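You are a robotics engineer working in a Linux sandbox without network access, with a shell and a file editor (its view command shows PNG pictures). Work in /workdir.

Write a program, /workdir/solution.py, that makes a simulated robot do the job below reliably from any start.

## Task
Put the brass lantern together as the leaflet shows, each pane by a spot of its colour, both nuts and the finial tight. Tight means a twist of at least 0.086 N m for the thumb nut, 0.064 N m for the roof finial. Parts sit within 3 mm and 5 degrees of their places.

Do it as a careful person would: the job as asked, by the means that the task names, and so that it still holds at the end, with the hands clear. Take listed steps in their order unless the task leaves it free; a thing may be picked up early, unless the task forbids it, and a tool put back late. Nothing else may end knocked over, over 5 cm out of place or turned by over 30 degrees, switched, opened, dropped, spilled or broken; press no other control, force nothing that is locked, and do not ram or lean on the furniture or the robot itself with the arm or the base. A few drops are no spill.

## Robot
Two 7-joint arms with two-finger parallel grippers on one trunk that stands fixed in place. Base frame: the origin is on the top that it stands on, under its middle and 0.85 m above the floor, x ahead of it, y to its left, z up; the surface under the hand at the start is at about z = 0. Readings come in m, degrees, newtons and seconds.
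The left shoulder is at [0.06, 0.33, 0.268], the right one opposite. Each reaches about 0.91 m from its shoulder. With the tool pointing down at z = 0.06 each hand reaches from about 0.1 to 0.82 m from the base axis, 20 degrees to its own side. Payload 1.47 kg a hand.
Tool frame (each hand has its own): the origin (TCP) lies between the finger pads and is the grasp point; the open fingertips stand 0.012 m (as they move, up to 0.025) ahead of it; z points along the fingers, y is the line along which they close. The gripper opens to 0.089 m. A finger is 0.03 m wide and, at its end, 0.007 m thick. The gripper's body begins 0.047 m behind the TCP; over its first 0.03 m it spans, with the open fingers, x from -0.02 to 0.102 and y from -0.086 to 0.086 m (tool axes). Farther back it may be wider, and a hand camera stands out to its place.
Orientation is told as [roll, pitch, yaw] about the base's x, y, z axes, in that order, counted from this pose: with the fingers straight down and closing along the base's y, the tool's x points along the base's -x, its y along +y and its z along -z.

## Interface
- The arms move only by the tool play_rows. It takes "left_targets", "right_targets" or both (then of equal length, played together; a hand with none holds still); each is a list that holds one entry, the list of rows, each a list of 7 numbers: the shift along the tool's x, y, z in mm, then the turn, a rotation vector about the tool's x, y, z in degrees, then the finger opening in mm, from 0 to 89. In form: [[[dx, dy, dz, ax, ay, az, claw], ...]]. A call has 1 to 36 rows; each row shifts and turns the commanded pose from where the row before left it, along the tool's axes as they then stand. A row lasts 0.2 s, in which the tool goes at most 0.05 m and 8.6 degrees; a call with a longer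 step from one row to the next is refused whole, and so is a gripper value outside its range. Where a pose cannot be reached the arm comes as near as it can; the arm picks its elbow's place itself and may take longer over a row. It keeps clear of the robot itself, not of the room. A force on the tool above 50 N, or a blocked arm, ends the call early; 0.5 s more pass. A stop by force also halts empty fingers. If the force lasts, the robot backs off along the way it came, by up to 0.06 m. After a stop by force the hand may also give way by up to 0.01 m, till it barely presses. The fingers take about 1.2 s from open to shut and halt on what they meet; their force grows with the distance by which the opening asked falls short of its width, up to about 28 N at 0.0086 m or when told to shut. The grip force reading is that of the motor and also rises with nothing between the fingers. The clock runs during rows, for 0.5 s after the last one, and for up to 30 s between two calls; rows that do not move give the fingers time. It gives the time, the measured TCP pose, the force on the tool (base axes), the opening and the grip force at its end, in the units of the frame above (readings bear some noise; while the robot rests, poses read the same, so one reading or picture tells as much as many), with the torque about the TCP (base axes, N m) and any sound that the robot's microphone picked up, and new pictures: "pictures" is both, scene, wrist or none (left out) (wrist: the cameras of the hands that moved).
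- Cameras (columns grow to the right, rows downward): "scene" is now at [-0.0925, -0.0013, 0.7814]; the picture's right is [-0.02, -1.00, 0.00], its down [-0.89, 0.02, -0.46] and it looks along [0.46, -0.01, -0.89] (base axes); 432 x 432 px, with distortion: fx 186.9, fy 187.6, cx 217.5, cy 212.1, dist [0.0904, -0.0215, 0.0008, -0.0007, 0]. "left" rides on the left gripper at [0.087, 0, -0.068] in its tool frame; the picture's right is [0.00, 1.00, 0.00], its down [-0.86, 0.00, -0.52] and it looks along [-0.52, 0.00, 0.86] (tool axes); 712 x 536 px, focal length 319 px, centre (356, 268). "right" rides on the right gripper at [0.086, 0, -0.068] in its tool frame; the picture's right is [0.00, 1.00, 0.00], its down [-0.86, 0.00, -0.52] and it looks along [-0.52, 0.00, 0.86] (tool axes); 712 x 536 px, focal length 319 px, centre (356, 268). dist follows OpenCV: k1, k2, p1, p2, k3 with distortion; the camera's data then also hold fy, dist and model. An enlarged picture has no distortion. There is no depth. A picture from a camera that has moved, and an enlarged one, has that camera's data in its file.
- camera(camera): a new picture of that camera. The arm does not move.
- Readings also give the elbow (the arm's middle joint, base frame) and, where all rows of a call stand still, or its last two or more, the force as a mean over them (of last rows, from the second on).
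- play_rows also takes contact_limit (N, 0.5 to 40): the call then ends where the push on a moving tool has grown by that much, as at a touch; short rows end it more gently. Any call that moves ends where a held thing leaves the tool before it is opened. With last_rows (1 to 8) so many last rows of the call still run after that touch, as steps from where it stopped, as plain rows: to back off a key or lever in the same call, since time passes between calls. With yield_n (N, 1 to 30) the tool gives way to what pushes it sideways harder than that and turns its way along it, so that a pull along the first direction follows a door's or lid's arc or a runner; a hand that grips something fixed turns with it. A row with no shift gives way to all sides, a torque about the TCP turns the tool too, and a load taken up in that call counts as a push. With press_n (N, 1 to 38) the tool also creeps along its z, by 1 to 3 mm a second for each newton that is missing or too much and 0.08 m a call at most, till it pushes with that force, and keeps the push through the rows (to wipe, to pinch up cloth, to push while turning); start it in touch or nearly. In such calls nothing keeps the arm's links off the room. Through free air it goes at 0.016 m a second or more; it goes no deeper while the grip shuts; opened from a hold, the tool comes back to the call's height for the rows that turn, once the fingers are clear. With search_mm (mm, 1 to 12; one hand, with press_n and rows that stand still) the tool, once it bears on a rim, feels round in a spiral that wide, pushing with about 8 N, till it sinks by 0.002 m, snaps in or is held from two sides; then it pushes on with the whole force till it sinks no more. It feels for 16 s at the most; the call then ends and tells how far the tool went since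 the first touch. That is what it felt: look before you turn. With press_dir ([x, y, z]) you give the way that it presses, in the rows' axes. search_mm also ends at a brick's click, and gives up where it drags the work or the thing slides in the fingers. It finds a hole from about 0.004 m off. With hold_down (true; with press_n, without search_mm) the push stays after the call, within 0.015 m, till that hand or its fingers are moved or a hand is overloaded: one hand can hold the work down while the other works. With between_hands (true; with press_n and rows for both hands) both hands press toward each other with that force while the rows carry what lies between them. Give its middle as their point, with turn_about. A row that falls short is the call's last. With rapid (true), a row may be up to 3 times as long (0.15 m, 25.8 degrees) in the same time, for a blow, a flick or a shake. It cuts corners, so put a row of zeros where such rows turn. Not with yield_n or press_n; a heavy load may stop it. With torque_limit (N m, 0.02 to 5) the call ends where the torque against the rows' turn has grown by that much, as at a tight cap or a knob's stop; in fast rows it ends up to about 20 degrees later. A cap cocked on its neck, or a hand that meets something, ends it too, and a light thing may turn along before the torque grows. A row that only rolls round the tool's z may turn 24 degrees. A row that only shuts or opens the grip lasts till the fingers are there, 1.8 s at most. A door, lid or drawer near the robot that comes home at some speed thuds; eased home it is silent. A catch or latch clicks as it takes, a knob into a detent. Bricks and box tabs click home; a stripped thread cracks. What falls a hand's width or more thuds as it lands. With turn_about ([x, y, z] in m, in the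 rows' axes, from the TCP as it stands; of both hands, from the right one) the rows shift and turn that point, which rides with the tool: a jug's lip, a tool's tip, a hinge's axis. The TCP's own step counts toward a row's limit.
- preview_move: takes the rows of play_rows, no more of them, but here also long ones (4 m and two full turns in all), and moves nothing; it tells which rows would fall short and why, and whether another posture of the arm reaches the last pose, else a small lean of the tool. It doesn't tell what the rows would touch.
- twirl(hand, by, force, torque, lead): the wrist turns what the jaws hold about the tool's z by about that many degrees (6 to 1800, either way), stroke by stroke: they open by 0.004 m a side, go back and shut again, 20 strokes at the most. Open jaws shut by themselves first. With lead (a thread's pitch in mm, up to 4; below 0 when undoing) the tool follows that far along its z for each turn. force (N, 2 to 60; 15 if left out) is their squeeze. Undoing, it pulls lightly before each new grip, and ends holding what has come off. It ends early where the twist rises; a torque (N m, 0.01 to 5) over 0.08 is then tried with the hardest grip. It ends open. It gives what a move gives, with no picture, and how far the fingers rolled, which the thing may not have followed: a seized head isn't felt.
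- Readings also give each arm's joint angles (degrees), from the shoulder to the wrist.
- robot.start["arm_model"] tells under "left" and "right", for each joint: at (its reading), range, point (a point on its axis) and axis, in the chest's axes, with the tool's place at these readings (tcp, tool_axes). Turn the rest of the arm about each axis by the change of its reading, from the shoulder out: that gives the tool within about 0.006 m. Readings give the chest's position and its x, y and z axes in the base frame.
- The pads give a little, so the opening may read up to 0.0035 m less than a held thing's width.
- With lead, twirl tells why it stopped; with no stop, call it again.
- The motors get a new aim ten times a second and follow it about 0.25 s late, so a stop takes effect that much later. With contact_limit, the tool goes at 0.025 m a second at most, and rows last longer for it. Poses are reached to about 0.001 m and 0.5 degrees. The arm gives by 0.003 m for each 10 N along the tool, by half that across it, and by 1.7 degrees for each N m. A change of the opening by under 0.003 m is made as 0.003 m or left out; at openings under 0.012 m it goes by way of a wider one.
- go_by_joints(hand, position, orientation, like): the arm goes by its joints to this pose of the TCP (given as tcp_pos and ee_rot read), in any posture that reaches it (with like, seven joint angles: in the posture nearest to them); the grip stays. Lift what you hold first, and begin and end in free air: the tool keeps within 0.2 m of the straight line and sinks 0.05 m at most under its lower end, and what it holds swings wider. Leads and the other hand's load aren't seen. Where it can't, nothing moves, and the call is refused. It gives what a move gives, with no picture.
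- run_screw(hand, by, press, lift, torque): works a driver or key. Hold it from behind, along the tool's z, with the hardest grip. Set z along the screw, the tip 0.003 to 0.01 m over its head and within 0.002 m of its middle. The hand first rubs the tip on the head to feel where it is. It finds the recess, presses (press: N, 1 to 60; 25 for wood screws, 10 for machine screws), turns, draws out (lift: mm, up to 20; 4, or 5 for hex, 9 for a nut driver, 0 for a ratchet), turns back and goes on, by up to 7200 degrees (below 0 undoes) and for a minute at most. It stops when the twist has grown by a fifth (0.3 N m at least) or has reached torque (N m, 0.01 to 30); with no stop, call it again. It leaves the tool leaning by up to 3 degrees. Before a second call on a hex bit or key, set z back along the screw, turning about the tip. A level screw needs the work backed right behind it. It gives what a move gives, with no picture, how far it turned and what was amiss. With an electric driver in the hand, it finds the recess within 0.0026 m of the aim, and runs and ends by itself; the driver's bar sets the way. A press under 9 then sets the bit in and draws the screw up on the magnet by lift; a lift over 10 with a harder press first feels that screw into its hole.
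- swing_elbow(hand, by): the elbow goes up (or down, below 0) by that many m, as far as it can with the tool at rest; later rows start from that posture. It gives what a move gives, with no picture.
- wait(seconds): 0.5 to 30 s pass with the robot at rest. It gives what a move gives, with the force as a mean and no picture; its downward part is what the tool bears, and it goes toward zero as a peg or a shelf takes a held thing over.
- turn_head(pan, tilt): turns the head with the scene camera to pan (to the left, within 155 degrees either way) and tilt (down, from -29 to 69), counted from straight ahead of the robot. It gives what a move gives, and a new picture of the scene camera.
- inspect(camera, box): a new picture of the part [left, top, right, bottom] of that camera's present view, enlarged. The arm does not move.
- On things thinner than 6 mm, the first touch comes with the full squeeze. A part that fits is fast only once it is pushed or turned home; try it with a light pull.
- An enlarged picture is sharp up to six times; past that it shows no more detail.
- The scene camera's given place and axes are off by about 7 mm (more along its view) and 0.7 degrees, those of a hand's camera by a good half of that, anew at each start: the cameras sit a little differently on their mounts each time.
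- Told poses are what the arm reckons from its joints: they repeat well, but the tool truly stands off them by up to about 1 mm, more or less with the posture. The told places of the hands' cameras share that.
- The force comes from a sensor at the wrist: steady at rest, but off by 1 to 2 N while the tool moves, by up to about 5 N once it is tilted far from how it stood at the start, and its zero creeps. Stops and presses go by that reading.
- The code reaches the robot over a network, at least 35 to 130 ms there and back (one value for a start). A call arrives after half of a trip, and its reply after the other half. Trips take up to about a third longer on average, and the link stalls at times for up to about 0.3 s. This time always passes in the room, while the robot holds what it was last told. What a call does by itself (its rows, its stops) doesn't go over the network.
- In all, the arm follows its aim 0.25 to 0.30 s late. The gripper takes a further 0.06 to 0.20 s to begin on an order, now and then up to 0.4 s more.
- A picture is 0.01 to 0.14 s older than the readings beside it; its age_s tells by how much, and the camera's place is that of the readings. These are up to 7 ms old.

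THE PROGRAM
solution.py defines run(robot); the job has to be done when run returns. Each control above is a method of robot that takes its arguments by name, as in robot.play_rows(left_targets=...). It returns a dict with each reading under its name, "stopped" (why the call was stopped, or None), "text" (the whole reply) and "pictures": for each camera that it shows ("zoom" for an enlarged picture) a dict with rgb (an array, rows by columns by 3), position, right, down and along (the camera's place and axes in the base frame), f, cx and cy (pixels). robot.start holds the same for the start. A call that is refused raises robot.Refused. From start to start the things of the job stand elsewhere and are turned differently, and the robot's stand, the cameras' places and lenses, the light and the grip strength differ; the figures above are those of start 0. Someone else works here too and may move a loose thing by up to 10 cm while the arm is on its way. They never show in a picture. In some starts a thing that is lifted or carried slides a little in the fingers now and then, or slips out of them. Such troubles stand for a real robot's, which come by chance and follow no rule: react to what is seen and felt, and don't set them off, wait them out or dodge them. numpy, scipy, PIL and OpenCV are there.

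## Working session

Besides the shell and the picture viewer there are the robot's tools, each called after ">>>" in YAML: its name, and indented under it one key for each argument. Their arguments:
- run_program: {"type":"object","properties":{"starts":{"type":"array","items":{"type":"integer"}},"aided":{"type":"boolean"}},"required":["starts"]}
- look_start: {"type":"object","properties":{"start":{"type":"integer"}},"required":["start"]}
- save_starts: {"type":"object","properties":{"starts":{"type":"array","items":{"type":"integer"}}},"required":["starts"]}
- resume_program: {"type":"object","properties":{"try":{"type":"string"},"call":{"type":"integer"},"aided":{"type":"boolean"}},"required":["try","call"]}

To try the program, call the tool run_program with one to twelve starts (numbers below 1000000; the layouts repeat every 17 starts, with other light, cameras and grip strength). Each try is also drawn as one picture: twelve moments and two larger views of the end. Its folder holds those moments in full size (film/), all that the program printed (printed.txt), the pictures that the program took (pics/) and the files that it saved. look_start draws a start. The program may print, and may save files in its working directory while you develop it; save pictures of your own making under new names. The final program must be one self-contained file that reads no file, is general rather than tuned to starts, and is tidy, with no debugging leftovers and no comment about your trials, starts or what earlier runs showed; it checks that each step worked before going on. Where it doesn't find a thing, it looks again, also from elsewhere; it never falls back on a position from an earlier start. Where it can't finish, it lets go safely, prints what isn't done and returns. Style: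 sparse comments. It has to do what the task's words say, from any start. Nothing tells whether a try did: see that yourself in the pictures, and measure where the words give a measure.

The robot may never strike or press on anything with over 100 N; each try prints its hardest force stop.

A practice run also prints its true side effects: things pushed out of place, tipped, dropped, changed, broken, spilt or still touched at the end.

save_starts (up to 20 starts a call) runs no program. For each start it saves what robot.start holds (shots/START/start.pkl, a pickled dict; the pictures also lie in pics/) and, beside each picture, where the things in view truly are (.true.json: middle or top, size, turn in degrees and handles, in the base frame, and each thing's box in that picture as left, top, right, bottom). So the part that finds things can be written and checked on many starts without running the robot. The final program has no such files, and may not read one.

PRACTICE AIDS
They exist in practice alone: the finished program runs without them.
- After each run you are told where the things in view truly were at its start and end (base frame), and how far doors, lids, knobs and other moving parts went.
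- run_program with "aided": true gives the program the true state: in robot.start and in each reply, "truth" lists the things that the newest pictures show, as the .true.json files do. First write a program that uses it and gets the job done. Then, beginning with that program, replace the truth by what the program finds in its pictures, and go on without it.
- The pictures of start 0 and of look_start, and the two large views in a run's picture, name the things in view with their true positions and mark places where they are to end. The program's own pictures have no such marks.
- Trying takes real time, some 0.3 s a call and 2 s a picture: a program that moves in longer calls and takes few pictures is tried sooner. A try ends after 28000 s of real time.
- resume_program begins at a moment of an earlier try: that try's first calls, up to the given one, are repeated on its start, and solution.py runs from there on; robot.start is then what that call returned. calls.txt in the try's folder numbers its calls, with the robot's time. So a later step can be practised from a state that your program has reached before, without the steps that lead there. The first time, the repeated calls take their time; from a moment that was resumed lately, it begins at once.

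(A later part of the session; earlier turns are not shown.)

```bash
cd /workdir/dev; ls; wc -l vis.py parts.py find.py arm.py plan.py job.py
```

```text
__pycache__
arm.py
build.py
cal008.pkl
crops.py
data.py
dbg.py
dims.py
ed.py
find.py
full.sh
job.py
kin0.py
lib0.py
log.txt
mkstates.py
mont.py
old
parts.py
plan.py
res.sh
sb.sh
show.py
states
t_c.py
t_c2.py
t_dbg.py
t_find.py
t_flip.py
t_m2.py
t_marks.py
t_mask.py
t_nut.py
t_nut2.py
t_pane.py
t_pane2.py
t_pane3.py
t_plan.py
t_prev.py
t_prev2.py
t_prev3.py
t_why.py
t_x.py
t_y.py
tf.sh
vis.py
  317 vis.py
  108 parts.py
  251 find.py
  222 arm.py
  262 plan.py
  716 job.py
 1876 total
Racks: slot 5, rails 6 wide x 14 high x 50. Pane tapered 2.7x1.2 at BOTH ends (reversible). Pane slot in crown: +-1.5 mm in-plane.
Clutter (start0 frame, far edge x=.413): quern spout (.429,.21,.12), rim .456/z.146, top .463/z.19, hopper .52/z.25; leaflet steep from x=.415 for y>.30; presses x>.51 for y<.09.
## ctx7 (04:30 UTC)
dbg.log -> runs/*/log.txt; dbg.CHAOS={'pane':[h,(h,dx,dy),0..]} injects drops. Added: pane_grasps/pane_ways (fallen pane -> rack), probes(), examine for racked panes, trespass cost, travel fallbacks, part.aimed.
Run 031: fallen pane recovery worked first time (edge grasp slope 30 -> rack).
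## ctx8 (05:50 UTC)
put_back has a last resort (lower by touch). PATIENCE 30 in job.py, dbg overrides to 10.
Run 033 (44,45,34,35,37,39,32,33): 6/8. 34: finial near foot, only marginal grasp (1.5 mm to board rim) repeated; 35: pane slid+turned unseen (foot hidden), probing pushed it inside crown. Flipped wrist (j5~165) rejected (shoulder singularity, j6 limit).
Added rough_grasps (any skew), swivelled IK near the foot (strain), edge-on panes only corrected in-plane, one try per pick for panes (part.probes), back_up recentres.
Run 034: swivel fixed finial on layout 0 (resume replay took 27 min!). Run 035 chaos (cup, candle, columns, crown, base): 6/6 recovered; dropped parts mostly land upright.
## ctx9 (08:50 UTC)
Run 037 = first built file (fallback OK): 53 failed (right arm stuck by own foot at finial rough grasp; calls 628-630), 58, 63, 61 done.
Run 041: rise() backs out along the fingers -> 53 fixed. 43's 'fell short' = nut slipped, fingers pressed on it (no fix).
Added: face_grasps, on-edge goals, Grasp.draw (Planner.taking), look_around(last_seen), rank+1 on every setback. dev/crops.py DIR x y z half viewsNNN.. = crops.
```

```bash
cd /workdir/dev; cat job.py | sed -n 1,380p
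```

```text
from plan import *

# ---------------------------------------------------------------- the job

OVERVIEW = [136, 0, 576, 331]
LOOKOUTS = [[(.36, .32, 12, 20), (.29, .08, 180, 10)], [(.29, .3, 180, 10), (.36, .1, 0, 20)]]
VIEWPOINTS = (0, 0), (0, .05), (-15, .02)
STEPS = [[CUP], [CANDLE], [COLUMN], [CROWN], PANES.values(), [ROOF], [NUT], [FINIAL]]
HOVER, AHEAD = .02, .47
PATIENCE, MOST_STEPS = 30, 150


class Part:
    def __init__(self, kind):
        self.kind, self.rank, self.moves, self.tight = kind, 0, 0, False
        self.pose = self.seat = self.aimed = self.rack = self.last_seen = None
        self.probes = itertools.cycle(probes((2.5, 0)) if kind.flat else probes((1.2, 0), (0, 1.2)))

    @property
    def cloud(self):
        return apply(self.pose, self.kind.shape.cloud)


class Load:
    """A part in a hand."""

    def __init__(self, arm, part, grasp):
        self.arm, self.part, self.grasp = arm, part, grasp
        self.origin, self.held = shift(*grasp.draw) @ part.pose, inv(grasp.pose)

    def hand_at(self, pose):
        return pose @ inv(self.held)


def canonical(kind, T):
    """The same placement, with a reversible part's top up and a round part's x axis as high as can be."""
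    if kind.reversible and T[2, 2] < 0:
        T = T @ upended(kind)
    return T if kind.symmetry else T @ spin(heading(T[2]))


def probes(*steps):
    """Offsets (mm) at which to try a place: twice at its middle, then to both sides along each step."""
    return [np.eye(4)] * 2 + [shift(*np.multiply(step, sign * MM)) for step in steps for sign in (1, -1)]


class Job:
    def __init__(self, robot):
        self.arms = [Arm(robot, 'left'), Arm(robot, 'right')]
        self.parts = [Part(kind) for kind in KIT]
        self.base = self.parts[0]
        self.base.seat = np.eye(4)
        self.board, self.busy, self.colours = None, None, None
        self.fixtures, self.shunned, self.intent, self.load = np.zeros((0, 3)), [], None, None
        self.lookouts = itertools.cycle(LOOKOUTS)

    # ---- what is known

    def solids(self, *but):
        return [(p.kind.shape, p.pose) for p in self.parts if p.pose is not None and p not in but]

    def obstacles(self, *but):
        return np.vstack([self.fixtures, *(apply(T, shape.cloud) for shape, T in self.solids(*but))])

    def seated(self, *kinds):
        return [p for p in self.parts if p.seat is not None and (p.kind in kinds or not kinds)]

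    def movable(self):
        return [p for p in self.parts if p.pose is not None and p.seat is None and not p.kind.symmetry]

    def move_lantern(self, part, pose):
        for p in self.seated():
            p.pose = pose @ inv(part.seat) @ p.seat

    # ---- moving about

    def travel(self, arm, T, load=np.zeros((0, 3))):
        """Take the hand, and the load points that ride with it, over everything to T."""
        self.employ(arm)
        body = np.vstack([hand_shape(round(arm.width / MM)).points, (.06, 0, -.3), load])
        ceiling = self.obstacles()[:, 2].max(initial=.13) + .025
        wall = self.board.pose[0, 3] + self.board.half[0] + .09 if self.board else AHEAD

        def extent(P, way):
            along = P[:3, 2] @ way
            return P[:3, 3] @ way + (body[:, 2] * along + np.hypot(*body.T[:2]) * np.sqrt(max(1 - along ** 2, 0))).max()

        def aloft(P):
            return shift(min(wall - extent(P, [1, 0, 0]), 0), 0, max(ceiling + extent(P, -UP), 0)) @ P

        def over(joints):
            return aloft(arm.forward(joints)[0])

        bound = self.intent and self.intent[0] is arm and near(self.intent[1], T, .25, 20)
        joints = arm.solve(T, arm.solve(self.intent[1])) if bound else None
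        joints = arm.solve(T) if joints is None else joints
        tops = [] if joints is None else [arm.way_up(T, joints, aloft(T)[2, 3] - less) for less in (0, .015)]
        if not any(tops):
            raise OutOfReach('the place is out of reach')
        top, joints = next(filter(None, tops))
        higher = arm.solve(aloft(top), joints)
        last = joints if higher is None else higher
        arm.rise(aloft(arm.aim)[2, 3])
        with contextlib.suppress(OutOfReach):
            arm.line(aloft(arm.aim))
        for joints in np.linspace(arm.joints, last, int(np.abs(last - arm.joints)[:6].max() / .6) + 2)[1:]:
            try:
                arm.jump(over(joints), joints)
            except OutOfReach:
                with contextlib.suppress(OutOfReach):
                    arm.line(*map(over, np.linspace(arm.joints, joints, 13)[1:]))
        if not near(arm.pose, over(last), .08, 15):
            raise OutOfReach('the arm finds no way there')
        if not arm.line(top, T, pace=.005, touch=TOUCH):
            raise Setback('something is in the way')

    def employ(self, arm):
        """Get the other arm out of this one's way."""
        if self.busy not in (arm, None):
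            self.rest(self.busy)
        self.busy = arm

    def rest(self, arm):
        self.busy = None
        self.travel(arm, arm.rest)
        self.busy = None

    # ---- looking

    def overview(self):
        views, places = [], next(self.lookouts)
        for arm in self.arms:
            for x, y, yaw, pitch in places:
                self.travel(arm, frame(tool_axes(yaw * arm.side, pitch), (x, y * arm.side, .335)))
                views.append(arm.view(OVERVIEW))
                views[-1].arm = arm
        return views

    def calibrate(self, arm):
        """Work out how the hand's camera sits, from views of the base all round."""
        base, views = self.base, []
        for yaw, height in ((20, .27), (110, .21), (200, .27), (290, .21)):
            R = tool_axes(arm.side * (yaw - 30))
            self.travel(arm, frame(R, np.r_[base.pose[:2, 3], height] - .03 * R[:, 0]))
            views.append(arm.zoom(base.cloud, 2 * MM))
        for reach in (10 * MM, 2 * MM):
            fits = [fit(BASE.shape, base.pose, [view], spread(6, 2), reach, self.solids(base)) for view in views]
            seen = [inv(view.pose) @ f.pose for view, f in zip(views, fits)]

            def misfit(x):
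                mount, pose = twist(x[:6]), base.pose @ twist(x[6:])
                points = apply(pose, BASE.shape.cloud)
                return np.concatenate([x[:6] / spread(4, .5), [(self.board.level(points) - points[:, 2]).max() / (.2 * MM)],
                                       *(untwist(inv(pose) @ view.told @ mount @ T) / spread(.5, .15)
                                         for view, T in zip(views, seen))])
            result = least_squares(misfit, np.zeros(12), x_scale=MM)
            arm.mount, base.pose = twist(result.x[:6]), base.pose @ twist(result.x[6:])
            for view in views:
                view.pose = view.told @ arm.mount
        log('calib', arm.name, result.x[:6] / spread(1, 1), base.pose[:3, 3], [round(f.share, 2) for f in fits], np.abs(result.fun).max())
        if np.abs(result.fun).max() > 6 or min(f.share for f in fits) < .35:
            raise Setback('the base did not stay in place')
        base.pose = sixth(BASE, base.pose, views)

    def zone(self, margin):
        """The cells of the grid in which to look: on the board and round it, but for the robot's feet."""
        feet = [np.linalg.norm(GRID - arm.shoulder[:2], axis=2) > .075 for arm in self.arms]
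        return np.all([*feet, self.board.inside(np.dstack([GRID, GRID[..., 0]])) > -margin], axis=0)

    def still_there(self, kind, pose, views, others):
        """The pose at which these views show a thing, if that is about where it was."""
        T, share, _ = refine(kind, [pose], views, others, self.board.level, 4 * kind.large)
        match = agreement(kind, T, views, [evidence(view, kind.paint, others) for view in views])
        return T if share * match > .2 and near(T @ shift(*kind.middle), pose @ shift(*kind.middle), .01) else None

    def search(self, views):
        """Check everything against these views and look for what is not where it was."""
        log('views', views=views)
        solids = [placed(solid, part.seat) for part in self.seated() for solid in part.kind.shape.solids]
        yaw = heading(self.base.pose[:3, 0])
        lantern = Kind('lantern', solids, [[turn(UP, yaw + a) for a in range(-30, 31, 6)]], symmetry=180)
        for part in self.parts:
            if part.pose is not None and part.seat is None:
                if self.still_there(part.kind, part.pose, views, self.solids(part)) is None:
                    part.pose, part.last_seen = None, apply(part.pose, part.kind.middle)
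        loose = self.solids(*self.seated())
        T = self.still_there(lantern, self.base.pose, views, loose)
        for _, T in [(lantern, T)] if T is not None else find([lantern], views, self.board, loose, self.zone(.1)):
            if len(self.seated()) > 1:
                T = frame(turn(UP, heading(T[:3, 0]) - yaw) @ self.base.pose[:3, :3], np.r_[T[:2, 3], self.base.pose[2, 3]])
            if not near(T, self.base.pose, 3 * MM, 2):
                log('lantern moved', T[:3, 3], heading(T[:3, 0]) - yaw)
                self.move_lantern(self.base, T if self.seated(COLUMN) else sixth(BASE, T, views))
        lost = [part for part in self.parts if part.pose is None]
        for kind, T in find([part.kind for part in lost], views, self.board, self.solids(), self.zone(.18)):
            next(p for p in lost if p.kind is kind and p.pose is None).pose = canonical(kind, T)
        log('search', [(p.kind.name, None if p.pose is None else (apply(p.pose, p.kind.middle).round(3).tolist(), round(angle(p.pose[:3, 2], UP)), round(heading(p.pose[:3, 0])))) for p in lost if len(lost) < 9 or p.pose is None or p.pose[2, 2] < .995])

    def look_into_lantern(self, part):
        """See whether a lost part has stayed in the seat that it was last brought to."""
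        arm, kind, views = min(self.arms, key=lambda a: abs(a.shoulder[1] - self.base.pose[1, 3])), part.kind, []
        for yaw in (90, 210):
            R = tool_axes(yaw * arm.side)
            self.travel(arm, frame(R, np.r_[self.base.pose[:2, 3], .26] - .03 * R[:, 0]))
            views.append(self.sight_lantern(arm))
        proud, others = THREAD * (kind in TORQUES), self.solids()
        T, share, _ = fit(kind.shape, self.base.pose @ part.aimed @ shift(z=proud), views,
                          spread((1, 1, .7 + proud / MM), 1), 3 * MM, others)
        painted = not kind.flat or agreement(kind, T, views, [evidence(view, kind.paint, []) for view in views]) > .3
        log('into', kind.name, share, painted, show=(views[0], kind.shape, T))
        if share > .5 and painted:
            part.pose, part.seat = T, part.aimed

    def viewpoints(self, cloud, screens, directions):
        """For each direction, bring a hand to where it sees these points from that side, and yield its arm."""
        middle, planner, options = cloud.mean(0), self.planner(), []
        screens = np.vstack([apply(T, shape.triangles) for shape, T in screens
                             if shape is BASE.shape or np.linalg.norm(T[:3, 3] - middle) < .2])
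        for arm, yaw, (pitch, aside) in itertools.product(self.arms, range(0, 360, 30), VIEWPOINTS):
            R = tool_axes(yaw, pitch)
            T = frame(R, np.r_[middle[:2], planner.height] + aside * unit(R[:, 0] * [1, 1, 0]))
            eye = (T @ arm.camera)[:3, 3]
            cost = planner.hand_cost(T, arm.width, arm.width) + planner.reach(arm, T)[0] + (arm is not self.busy)
            options.append((cost + 10 * (hidden(eye, cloud[::5], screens).mean() + aside), arm, T, unit(eye - middle)))
        for way in directions:
            _, arm, T, _ = min(options, key=lambda o: o[0] + 12 * max(.35 - o[3] @ way, 0))
            self.intent = arm, T
            self.travel(arm, T)
            yield arm

    def look_around(self, part):
        """Look for a lost part from three sides of the place where it was last."""
        cloud = np.vstack([circle(r, 30)[0] for r in (40, 100)]) + part.last_seen * [1, 1, 0]
        ways = [turn(UP, 120 * k + 40 * part.rank)[:, 0] for k in range(3)]
        views = [arm.zoom(cloud) for arm in self.viewpoints(cloud, self.solids(), ways)]
        log('views', views=views)
        for kind, T in find([part.kind], views, self.board, self.solids(), self.zone(.18)):
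            part.pose = canonical(kind, T)
        log('around', part.kind.name, part.last_seen, None if part.pose is None else apply(part.pose, part.kind.middle))

    def take_stock(self):
        self.put_back()
        self.search(self.overview())
        for part in self.parts:
            if part.pose is None and part.aimed is not None:
                self.look_into_lantern(part)
            if part.pose is None and part.last_seen is not None:
                self.look_around(part)

    def get_ready(self):
        for arm in self.arms:
            self.rest(arm)
        views = self.overview()
        self.board = Board(views)
        found = find([BASE], views[1::2], self.board, [], self.zone(.08))
        if not found:
            raise Setback('the base is nowhere to be seen')
        self.base.pose = found[0][1]
        for arm in self.arms[::-1]:
            self.calibrate(arm)
        for view in views:
            view.pose = view.told @ view.arm.mount
        self.board = Board(views)
        self.search(views)
        self.colours = self.spot_colours(views)
        self.fixtures = self.find_fixtures()
        log('board', self.board.pose[:2, 3], self.board.half, self.colours)

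    def spot_colours(self, views):
        """The colour of the spot by each side of the base; facing sides share one."""
        votes = np.zeros((3, 3))
        for k, view in itertools.product(range(6), views):
            points = apply(self.base.pose @ side(k) @ shift(SPOT_CIRCLE), circle(4, 16)[0])
            x, y = view.project(points[view.shows(points)]).round().astype(int).T
            votes[k % 3] += [view.masks[colour][y, x].sum() for colour in COLOURS]
        order = max(itertools.permutations(range(3)), key=lambda order: votes[range(3), order].sum())
        return [COLOURS[i] for i in order] * 2

    def find_fixtures(self):
        """Points of the board's rim, and of the racks, pegs and rails that the parts stand on."""
        corners = self.board.half * [[1, 1], [1, -1], [-1, -1], [-1, 1], [1, 1]]
        rim = np.vstack([np.linspace(a, b, 150) for a, b in zip(corners, corners[1:])])
        points = [apply(self.board.pose, np.c_[rim, np.full(len(rim), BOARD_TOP - 2 * MM)])]
        for part in (part for part in self.parts if part.pose is not None):
            if racked(part.kind, part.pose):
                part.rack = part.pose
                points.append(apply(part.pose, RACK.cloud))
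            if part.kind is COLUMN:
                points.append(apply(part.pose, PEG.cloud))
            if part.kind is CROWN:
                points.append(apply(frame(self.board.pose[:3, :3], part.pose[:3, 3]), RAILS.cloud))
        return np.vstack(points)

    def sight(self, arm, part, views=()):
        """Measure a loose part anew from where the hand is; returns the view."""
        view, others = arm.zoom(part.cloud), self.solids(part)
        T, share, _ = refine(part.kind, [part.pose], [view, *views], others, self.board.level, 5)
        match = agreement(part.kind, T, [view], [evidence(view, part.kind.paint, others)])
        log('sight', part.kind.name, apply(T, part.kind.middle), 'd', apply(T, part.kind.middle) - apply(part.pose, part.kind.middle), 'tilt', angle(T[:3, 2], UP), share, match, show=(view, part.kind.shape, T))
        if share * (1 + match) < .55:
            raise Setback(f'the {part.kind.name} is not where it was')
        part.pose = T
        return view

    def sight_lantern(self, arm, blockers=()):
        """Measure the lantern anew by its uppermost large part."""
        anchor = [p for kind in (BASE, CROWN, ROOF) for p in self.seated(kind)][-1]
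        view = arm.zoom(anchor.cloud, 2 * MM)

        def measure(step):
            return fit(anchor.kind.shape, anchor.pose @ step, [view], spread((4, 4, 1), (.2, .2, 2)), 5 * MM,
                       [*self.solids(anchor), *blockers])

        T, share, _ = found = measure(np.eye(4))
        if share < .45:
            steps = [shift(x * MM, y * MM) @ spin(a) for x in (-4, 4) for y in (-4, 4) for a in (-6, 0, 6)]
            T, share, _ = best([found, *map(measure, steps)])
        log('lantern', anchor.kind.name, T[:3, 3], 'd', untwist(inv(anchor.pose) @ T) / spread(1, 1), share, show=(view, anchor.kind.shape, T))
        if share < .35:
            raise Setback('the lantern is not where it was')
        self.move_lantern(anchor, T)
        return view

    def sight_hold(self, load):
        """Measure how a part sits in the hand, in which it may have slid; returns whether that could be told."""
        arm, kind, pads = load.arm, load.part.kind, shift(z=.015)
        T, prior = arm.pose @ load.held, spread((2, .7, 2), (3, 3, 2) if kind.large else (.7, 3, .5))
        view = arm.zoom(apply(T, kind.shape.cloud), (14 if kind.flat else 6) * MM)
        if kind.flat and load.grasp.width == kind.width:
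            T = fit_marks(kind, T, view, spread((1.3, .01, 5), (.01, 3, .01)))
            load.held = load.held if T is None else inv(arm.pose) @ T
            log('hold', kind.name, untwist(load.held @ load.grasp.pose) / spread(1, 1), int(T is not None), arm.width, show=(view, kind.shape, arm.pose @ load.held))
            return T is not None

        def measure(step):
            start = arm.pose @ pads @ step @ inv(arm.pose @ pads) @ T
            return fit(kind.shape, start, [view], prior, 3 * MM, pivot=inv(start) @ arm.pose @ pads)

        found = measure(np.eye(4))
        if found.share < .55:
            down, axis = -arm.pose[2, :3], [0, 0, 1] if kind is BASE else [0, 1, 0]
            steps = [frame(turn(axis, a), down * by * MM) for by in (0, 5, 10, 15) for a in (0, -7, 7)]
            found = best([found, *map(measure, steps[1:])])
        log('hold', kind.name, untwist(inv(arm.pose) @ found.pose @ load.grasp.pose) / spread(1, 1), found.share, arm.width, show=(view, kind.shape, found.pose))
        if found.share > .25:
            load.held = inv(arm.pose) @ found.pose
        return found.share > .25

    def sight_stud(self, load, top):
        """The pose at the tip of a threaded rod, measured past the part in the hand."""
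        arm = load.arm
        view = arm.zoom(apply(top, STUD.points))
        T, share, _ = fit(STUD, top, [view], spread((2, 2, .3), .01), 3 * MM, [(load.part.kind.shape, arm.pose @ load.held)])
        log('stud', (T - top)[:3, 3] / MM, share, show=(view, STUD, T))
        return T if share > .3 else top

    # ---- handling

    def reach(self, arm, part, grasp, views=()):
        """Bring the open fingers round a part."""
        self.employ(arm)
        arm.fingers(grasp.opening)
        self.intent = arm, (planned := part.pose @ grasp.pose)
        self.travel(arm, planned @ shift(z=-STANDOFF))
        self.sight(arm, part, views)
        if not part.kind.symmetry:
            part.pose = part.pose @ spin(heading((inv(part.pose) @ planned @ inv(grasp.pose))[:3, 0]))
        T = part.pose @ grasp.pose
        if not near(T, planned, .015, 15):
            raise Setback(f'the {part.kind.name} lies otherwise than it seemed')
        arm.line(T @ shift(z=5 * MM - STANDOFF), pace=.01)
        if not arm.line(T, pace=.004, touch=TOUCH) and not near(arm.pose, T, 3 * MM):
            raise Setback(f'the hand met something above the {part.kind.name}')

    def pick(self, arm, part, grasp, views=()):
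        self.reach(arm, part, grasp, views)
        arm.fingers(SHUT)
        log('grip', part.kind.name, arm.width, untwist(inv(part.pose @ grasp.pose) @ arm.pose) / spread(1, 1))
        if not max(grasp.width - 5 * MM, .4 * MM) < arm.width < grasp.width + 2.5 * MM:
            self.let_go(arm, max(arm.width, grasp.width))
```

```bash
cd /workdir/dev; cat job.py | sed -n 380,760p
```

```text
            self.let_go(arm, max(arm.width, grasp.width))
            raise Setback(f'the fingers missed the {part.kind.name}')
        self.load, arm.holding, part.aimed = Load(arm, part, grasp), grasp.width, None
        if racked(part.kind, part.pose):
            part.rack = part.pose
        if part is not self.base:
            part.pose = None
        with contextlib.suppress(OutOfReach):
            arm.line(shift(z=LIFT) @ arm.aim, shift(*grasp.draw + LIFT * UP) @ arm.aim, pace=.008)
        return self.load

    def carry(self, load, goal):
        if load.part is self.base:
            level = frame(goal[:3, :3], np.r_[self.base.pose[:2, 3], goal[2, 3]])
            load.arm.line(load.hand_at(level), load.hand_at(goal), pace=.01)
        else:
            self.travel(load.arm, load.hand_at(goal), apply(load.held, load.part.kind.shape.points))

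    def let_go(self, arm, width):
        self.load = None
        arm.fingers(width + RELEASE)
        with contextlib.suppress(OutOfReach):
            arm.line(arm.aim @ shift(z=-STANDOFF), pace=.01)

    def lower(self, load, goal, entry):
        """Come down onto the goal from `entry` above it, giving way to the side; returns how far short it stopped."""
        arm, T = load.arm, load.hand_at(goal)
        arm.line(shift(z=entry + 8 * MM) @ T, shift(z=entry + 4 * MM) @ T, pace=.006)
        weight = arm.force
        for _ in range(5):
            arm.line(shift(z=-4 * MM) @ T, pace=.003, touch=TOUCH)
            short, push = arm.pose[2, 3] - T[2, 3], arm.force - weight
            log('lowered', untwist(inv(T) @ arm.pose)[:3] / MM, short / MM, push)
            if short < 2.5 * MM or np.linalg.norm(push[:2]) < max(push[2] / 5, .7) or push[2] > 2 * TOUCH:
                break
            step = shift(*unit(push[:2]) * .6 * MM)
            T = step @ T
            arm.line(step @ arm.aim)
        return short

    def back_up(self, load, goal, entry):
        arm, above = load.arm, load.hand_at(shift(z=entry + HOVER) @ goal)
        arm.line(shift(z=(above - arm.aim)[2, 3]) @ arm.aim, above, pace=.008)

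    def set_down(self, load, goal):
        part, self.intent = load.part, (load.arm, goal @ load.grasp.pose)
        self.carry(load, shift(z=.04) @ goal)
        slot = racked(part.kind, goal)
        for offset in probes((0, 2.5), (0, 5)) if slot else probes((2, 0), (0, 2)):
            entry = .03 if not self.sight_hold(load) or slot or part is self.base else 6 * MM
            if self.lower(load, goal @ offset, entry) < (9 * MM if slot else entry):
                break
            self.back_up(load, goal, entry)
        else:
            raise Setback(f'there is no room for the {part.kind.name}')
        goal = goal @ offset
        if .8 < goal[2, 2] < .999 and part.kind.lean:
            goal = self.board.rest(part.kind, align(goal[:3, 2], UP) @ goal[:3, :3], goal[:2, 3])
        part.pose = canonical(part.kind, goal)
        self.let_go(load.arm, load.grasp.width)

    def aim(self, load, seat, entry):
        """Bring a part over its seat and measure both."""
        arm, kind = load.arm, load.part.kind
        above = shift(z=entry + HOVER) @ self.base.pose @ seat
        self.intent = arm, self.base.pose @ seat @ load.grasp.pose
        if kind is ROOF:
            aside = shift(*load.hand_at(above)[:3, 0] * -.1) @ above
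            self.carry(load, shift(z=.1) @ aside)
            self.sight_lantern(arm, [(ROOF.shape, arm.pose @ load.held)])
            arm.line(load.hand_at(aside), load.hand_at(above), pace=.015)
        else:
            self.carry(load, shift(*(above - self.base.pose)[:2, 3] * .5 * kind.flat) @ above)
        load.part.aimed = seat
        if not self.sight_hold(load):
            raise Setback(f'the {kind.name} has shifted in the fingers')
        if kind is not ROOF:
            arm.line(load.hand_at(above), pace=.01)
            self.sight_lantern(arm, [(kind.shape, arm.pose @ load.held)])

    def insert(self, load, seat, entry):
        """Lower a part into its seat. A pane that is stopped may have turned in the fingers, and has to be taken anew."""
        arm, part = load.arm, load.part
        for offset in itertools.islice(part.probes, 1 if part.kind.flat else 6):
            self.aim(load, seat, entry)
            if self.lower(load, self.base.pose @ seat @ offset, entry) < (4.5 if part.kind.flat else 3.5) * MM:
                part.pose, part.seat = self.base.pose @ seat, seat
                return self.let_go(arm, load.grasp.width)
            self.back_up(load, self.base.pose @ seat, entry)
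        raise Setback(f'the {part.kind.name} does not go in')

    def screw_on(self, load, seat, entry):
        """Feel a nut onto its rod, take it again squarely and tighten it."""
        arm, part = load.arm, load.part
        for _ in range(3):
            self.aim(load, seat, entry)
            top = self.sight_stud(load, self.base.pose @ seat @ shift(z=entry))
            goal, slide = shift(z=THREAD - entry) @ top, entry - THREAD
            short = self.lower(load, goal, slide)
            if short > slide / 3:
                reply = arm.play([np.zeros(6)] * 5, press_n=6, search_mm=4)
                short = (arm.pose @ load.held - goal)[2, 3] - told(reply, 'sank') * 2 * MM
                log('feel', short / MM, reply.get(f'the {arm.name} tool went since the first touch'))
            if -THREAD < short < slide / 3:
                part.pose, part.seat, self.load = frame(goal[:3, :3], (arm.pose @ load.held)[:3, 3]), seat, None
                arm.fingers(load.grasp.opening)
                arm.line(part.pose @ load.grasp.pose, pace=.002)
                return self.tighten(arm, part)
            self.back_up(load, top, 0)
        raise Setback(f'the {part.kind.name} does not go onto its thread')

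    def tighten(self, arm, part):
        """Twirl the nut between the open fingers till it is tight, and see that it is down on its seat."""
        kind = part.kind
        for _ in range(4):
            reply = arm.call('twirl', hand=arm.name, by=900, force=15, torque=TORQUES[kind], lead=PITCH)
            log('twirl', arm.pose[:3, 3], arm.width, {k: v for k, v in reply.items() if not k.startswith(('left', 'right', 'chest', 'head', 'text', 'pict'))})
            if reply['stopped']:
                break
        part.pose = frame(part.pose[:3, :3], np.r_[arm.pose[:2, 3], (self.base.pose @ part.seat)[2, 3]])
        self.let_go(arm, kind.width + 4 * MM)
        view = arm.zoom(part.cloud)
        T, share, _ = fit(kind.shape, part.pose, [view], spread((.7, .7, 4), .5), 5 * MM)
        log('tight', (T - part.pose)[:3, 3] / MM, share, show=(view, kind.shape, T))
        if not told(reply, 'torque asked') or share < .3 or T[2, 3] - part.pose[2, 3] > 3 * MM:
            raise Setback(f'the {kind.name} is not tight')
        part.tight = True

    # ---- deciding

    def seats(self, kind):
        """The free seats for a kind in the base's frame, each with the height above it at which it is entered."""
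        if kind is COLUMN:
            seats = [(corner(k) @ shift(z=FLOOR), (ROD_TOP if k % 3 == 0 else SHORT_ROD_TOP) - FLOOR) for k in range(6)]
        elif kind is NUT:
            seats = [(corner(k) @ shift(z=ROOF_SEAT + ROOF_PLATE), ROD_TOP - ROOF_SEAT - ROOF_PLATE) for k in (0, 3)]
        elif kind.flat:
            seats = [(side(k) @ shift(PANE_CIRCLE, 0, FLOOR) @ spin(90), ROOF_SEAT - FLOOR)
                     for k in range(6) if self.colours[k] == kind.paint]
        else:
            z, top = {CUP: (FLOOR, FLOOR + 6 * MM), CANDLE: (FLOOR + 3.5 * MM, FLOOR + CUP.height),
                      CROWN: (CROWN_SEAT, ROD_TOP), ROOF: (ROOF_SEAT, ROD_TOP),
                      FINIAL: (ROOF_SEAT + NECK_TOP, ROOF_SEAT + STUD_TOP)}[kind]
            seats = [(shift(z=z), top - z)]
        return [(T, entry) for T, entry in seats if all(apart(T, p.seat)[0] > .01 for p in self.seated(kind))]

    def planner(self, *without):
        return Planner(self.arms, self.board, self.obstacles(*without), self.shunned, without[0].kind.tip if without else 0)

    def examine(self, part):
        """Close views of both ends of a part that does not stand upright, or of both faces of a pane that does."""
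        if part.pose[2, 2] > .98 and not part.kind.flat:
            return []
        across = 1 if part.kind.flat and abs(part.pose[2, 1]) < .7 else 0 if part.pose[2, 2] < -.98 else 2
        views, axis = [], unit(part.pose[:3, across] * [1, 1, 0])
        for arm in self.viewpoints(part.cloud, self.solids(part), (axis, -axis)):
            views.append(self.sight(arm, part, views))
        part.pose = canonical(part.kind, part.pose)
        return views

    def advance(self, part):
        """Bring a part to its seat, or else into a better position for that."""
        kind, views = part.kind, self.examine(part)
        if part.seat is None:
            seats = [(T @ spin(a), entry) for T, entry in self.seats(kind) for a in range(0, 360, kind.symmetry or 15)]
        else:
            seats = [(inv(self.base.pose) @ part.pose, 0)]
        goals = [(0, self.base.pose @ T) for T, _ in seats]
        choice = part.pose[2, 2] > .7 and self.planner(part).pick(part, top_grasps(kind), lambda _: goals, self.busy)
        if not choice:
            return self.reposition(part, views)
        _, arm, grasp, index, _ = choice
        log('plan seat', kind.name, arm.name, heading(-(part.pose @ grasp.pose)[:3, 0]), heading(-(choice.goal @ grasp.pose)[:3, 0]), 'cost', choice.cost, 'tilt', angle(grasp.pose[:3, 2], -UP))
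        if part.seat is None:
            (self.screw_on if kind in TORQUES else self.insert)(self.pick(arm, part, grasp, views), *seats[index])
        else:
            self.reach(arm, part, grasp)
            self.tighten(arm, part)

    def round_ways(self, part, planner, reserved):
        """(cost, grasps, goals) for standing a round part in a free place, and for laying it where that can be done."""
        kind = part.kind
        spots = [(cost + min(planner.access(frame(tool_axes(a), point + .03 * UP), kind.width) for a in range(0, 360, 90)),
                  point) for cost, point in planner.spots(part.pose[:3, 3], reserved)]

        def standing(grasp):
            R = np.eye(3) if grasp.slope is None else turn(grasp.pose[:3, 1], -lean_for(kind, grasp.slope))
            return [(cost, shift(*(point - [0, 0, (kind.shape.points @ R[2]).min()])) @ spin(a) @ frame(R))
                    for cost, point in spots for a in range(0, 360, 20)]

        @functools.cache
        def lying():
            hand = shift(.03, 0, kind.height) @ frame(turn([0, 1, 0], -125))
            return [(cost + planner.access(T @ hand, kind.width), T) for cost, point in spots for a in range(0, 360, 30)
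                    for T in [self.board.rest(kind, turn(UP, a) @ turn([0, 1, 0], -90), point[:2])]]

        if part.pose[2, 2] > .98:
            yield 0, top_grasps(kind), standing
        grasps = side_grasps(kind, part.pose, self.board)
        yield 3 * (part.pose[2, 2] > .98), [g for g in grasps if g.slope is not None], standing
        if part.pose[2, 2] < .98:
            yield (9 + 6 * part.moves, grasps + rough_grasps(kind, part.pose, self.board),
                   lambda grasp: [(cost, T @ spin(-grasp.roll)) for cost, T in lying()])

    def pane_ways(self, part, planner):
        """(cost, grasps, goals) for standing a fallen pane in a free rack, and for laying it where that can be done."""
        kind, others = part.kind, cKDTree(np.vstack([apply(T, shape.cloud) for shape, T in self.solids(part)]))
        racks = [frame(align(p.rack[:3, 2], UP) @ p.rack[:3, :3], np.r_[p.rack[:2, 3], BOARD_TOP])
                 for p in self.parts if p.rack is not None]
        racks = [(min(g.cost + planner.access(T @ g.pose, g.width) for g in top_grasps(kind)[::2]), T) for T in racks
                 if others.query(apply(T, kind.shape.cloud))[0].min() > .012 and not near(T, part.pose, .005, 5)]
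        standing = [(cost, T @ S) for cost, T in racks for S in pane_turns(kind)]

        @functools.cache
        def lying():
            grasps = edge_grasps(kind, (30, 45), [84], [3.1]) + face_grasps(kind, (45, 60), 82)
            raising = [(planner.goal(arm, g, standing)[0], arm, g) for g in grasps[::2] for arm in self.arms]
            places = [(cost, self.board.rest(kind, turn(UP, a) @ R, point[:2]))
                      for cost, point in planner.spots(part.pose[:3, 3], (), .056, 6) for a in range(0, 360, 30)
                      for R in (turn([1, 0, 0], 90), turn([0, 1, 0], -90))]
            places = [(cost + min(planner.goal(arm, g, [(more, T)])[0] for more, arm, g in raising), T) for cost, T in places]
            return [(cost, T @ S) for cost, T in places for S in pane_turns(kind)]

        yield 0, pane_grasps(kind) + top_grasps(kind), lambda _: standing
        if not racked(kind, part.pose):
            yield 5 + 6 * part.moves, pane_grasps(kind), lambda _: lying()

    def reposition(self, part, views, reserved=()):
        """Bring a loose part into a better position away from the reserved points, or else move a neighbour."""
        kind, planner, least, choice = part.kind, self.planner(part), np.inf, None
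        ways = self.pane_ways(part, planner) if kind.flat else self.round_ways(part, planner, reserved)
        for extra, grasps, goals in ways if part.seat is None and not kind.large and part.moves < 8 else ():
            if least > extra + 3 and (better := planner.pick(part, grasps, goals, self.busy, least - extra)):
                least, choice = better.cost + extra, better
        if choice:
            log('plan move', kind.name, choice.arm.name, choice.grasp.slope, (part.pose @ choice.grasp.pose)[:3, 2], choice.goal[:3, 3], choice.goal[:3, 2], least)
            part.moves += 1
            return self.set_down(self.pick(choice.arm, part, choice.grasp, views), choice.goal)
        neighbours = [p for p in self.movable() if p.kind is not kind and near(p.pose, part.pose, .13)]
        if neighbours and not reserved:
            nearest = min(neighbours, key=lambda p: apart(p.pose, part.pose)[0])
            return self.reposition(nearest, self.examine(nearest), [circle(r, 0)[0] + part.pose[:3, 3] for r in (50, 100)])
        raise Setback(f'there is no way to take the {kind.name}')

    def settle_base(self):
        """Move the base, or a part in its way, so that it comes to stand flat in the middle of the board."""
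        base, R = self.base, align(self.base.pose[:3, 2], UP) @ self.base.pose[:3, :3]
        fixed = self.obstacles(base, *self.movable())
        fixed, sites = cKDTree(fixed[fixed[:, 2] > BOARD_TOP + MM, :2]), []
        along = apply(inv(self.board.pose), base.pose[:3, 3])[1]
        for x, y in itertools.product((-.02, 0, .02), np.arange(-.15, .15, .005)):
            goal = frame(R, apply(self.board.pose, (x, along + y, BOARD_TOP)))
            swept = np.vstack([circle(r, 0, 36)[0] + point for r in (30, 60, 81)
                               for point in np.linspace(base.pose[:3, 3], goal[:3, 3], 8)[2:]])
            gap, tree = fixed.query(apply(goal, BASE.shape.cloud)[:, :2])[0].min(), cKDTree(swept[:, :2])
            blockers = [p for p in self.movable() if tree.query(p.cloud[:, :2])[0].min() < .012]
            cost = len(blockers) + 3 * max(1 - gap / .04, 0) + abs(y) / .1 + abs(x) / .04
            cost += 20 * (gap < .008) + 10 * (fixed.query(swept[:, :2])[0].min() < 2 * MM)
            sites.append((cost, goal, swept, blockers))
        _, goal, swept, blockers = min(sites, key=lambda site: site[0])
        if blockers:
            return self.reposition(blockers[0], self.examine(blockers[0]), [swept])
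        choice = self.planner(base).pick(base, top_grasps(BASE), lambda _: [(0, goal)], self.busy)
        if not choice:
            base.rank += 1
            raise Setback('there is no way to take the base')
        log('plan base', choice.arm.name, goal[:3, 3])
        self.set_down(self.pick(choice.arm, base, choice.grasp), goal)
        self.sight_lantern(choice.arm)

    def base_unsteady(self):
        pose = self.base.pose
        return len(self.seated()) == 1 and self.base.rank < 2 and (
            self.board.inside(pose[:3, 3]) < .075 or angle(pose[:3, 2], UP) > 2.5)

    def unfinished(self):
        """The parts still to be fitted, in the leaflet's order."""
        def rank(part):
            if part.pose is None:
                return part.seat is None, part.rank, 2
            remote = min(np.linalg.norm((part.pose[:3, 3] - arm.shoulder)[:2]) for arm in self.arms)
            return part.seat is None, part.rank, part.kind.flat and not racked(part.kind, part.pose), -part.moves, -remote
        return [part for step in STEPS for part in sorted((p for p in self.parts if p.kind in step), key=rank)
                if part.seat is None or part.kind in TORQUES and not part.tight]

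    def put_back(self):
        """Put what is held back where it came from, or else down by touch where the hand is."""
        load = self.load
        with contextlib.suppress(Setback):
            if load and load.arm.holding:
                self.set_down(load, load.origin)
        with contextlib.suppress(Setback):
            if load and load.arm.holding:
                load.arm.line(shift(z=-load.arm.aim[2, 3]) @ load.arm.aim, pace=.005, touch=TOUCH)
        if self.load:
            self.load, load.part.last_seen = None, load.arm.pose[:3, 3]
            load.arm.fingers(load.grasp.opening)

    def assemble(self):
        setbacks, shaken = 0, False
        for _ in range(MOST_STEPS):
            if not self.unfinished() or setbacks > PATIENCE:
                return
            try:
                part, self.intent = self.unfinished()[0], None
                if self.colours is None:
                    self.get_ready()
                elif shaken:
                    self.take_stock()
                elif self.base_unsteady():
                    self.settle_base()
                elif part.pose is None:
                    raise Setback(f'the {part.kind.name} is nowhere to be seen')
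                else:
                    self.advance(part)
                shaken = False
                log('SAVE')
            except Setback as trouble:
                print(f'setback: {trouble}')
                setbacks, shaken, part.rank = setbacks + 1, True, part.rank + 1
                self.shunned += [self.intent] if self.intent else []

    def withdraw(self):
        """Put down what is still held and take the hands away."""
        for step in (self.put_back, *(functools.partial(self.rest, arm) for arm in self.arms if arm is self.busy)):
            try:
                step()
            except Setback as trouble:
                print(f'setback: {trouble}')


def run(robot):
    job = Job(robot)
    job.assemble()
    job.withdraw()
    left = [part.kind.name for part in job.unfinished()]
    print('not done: ' + ', '.join(left) if left else 'the lantern is together')
```

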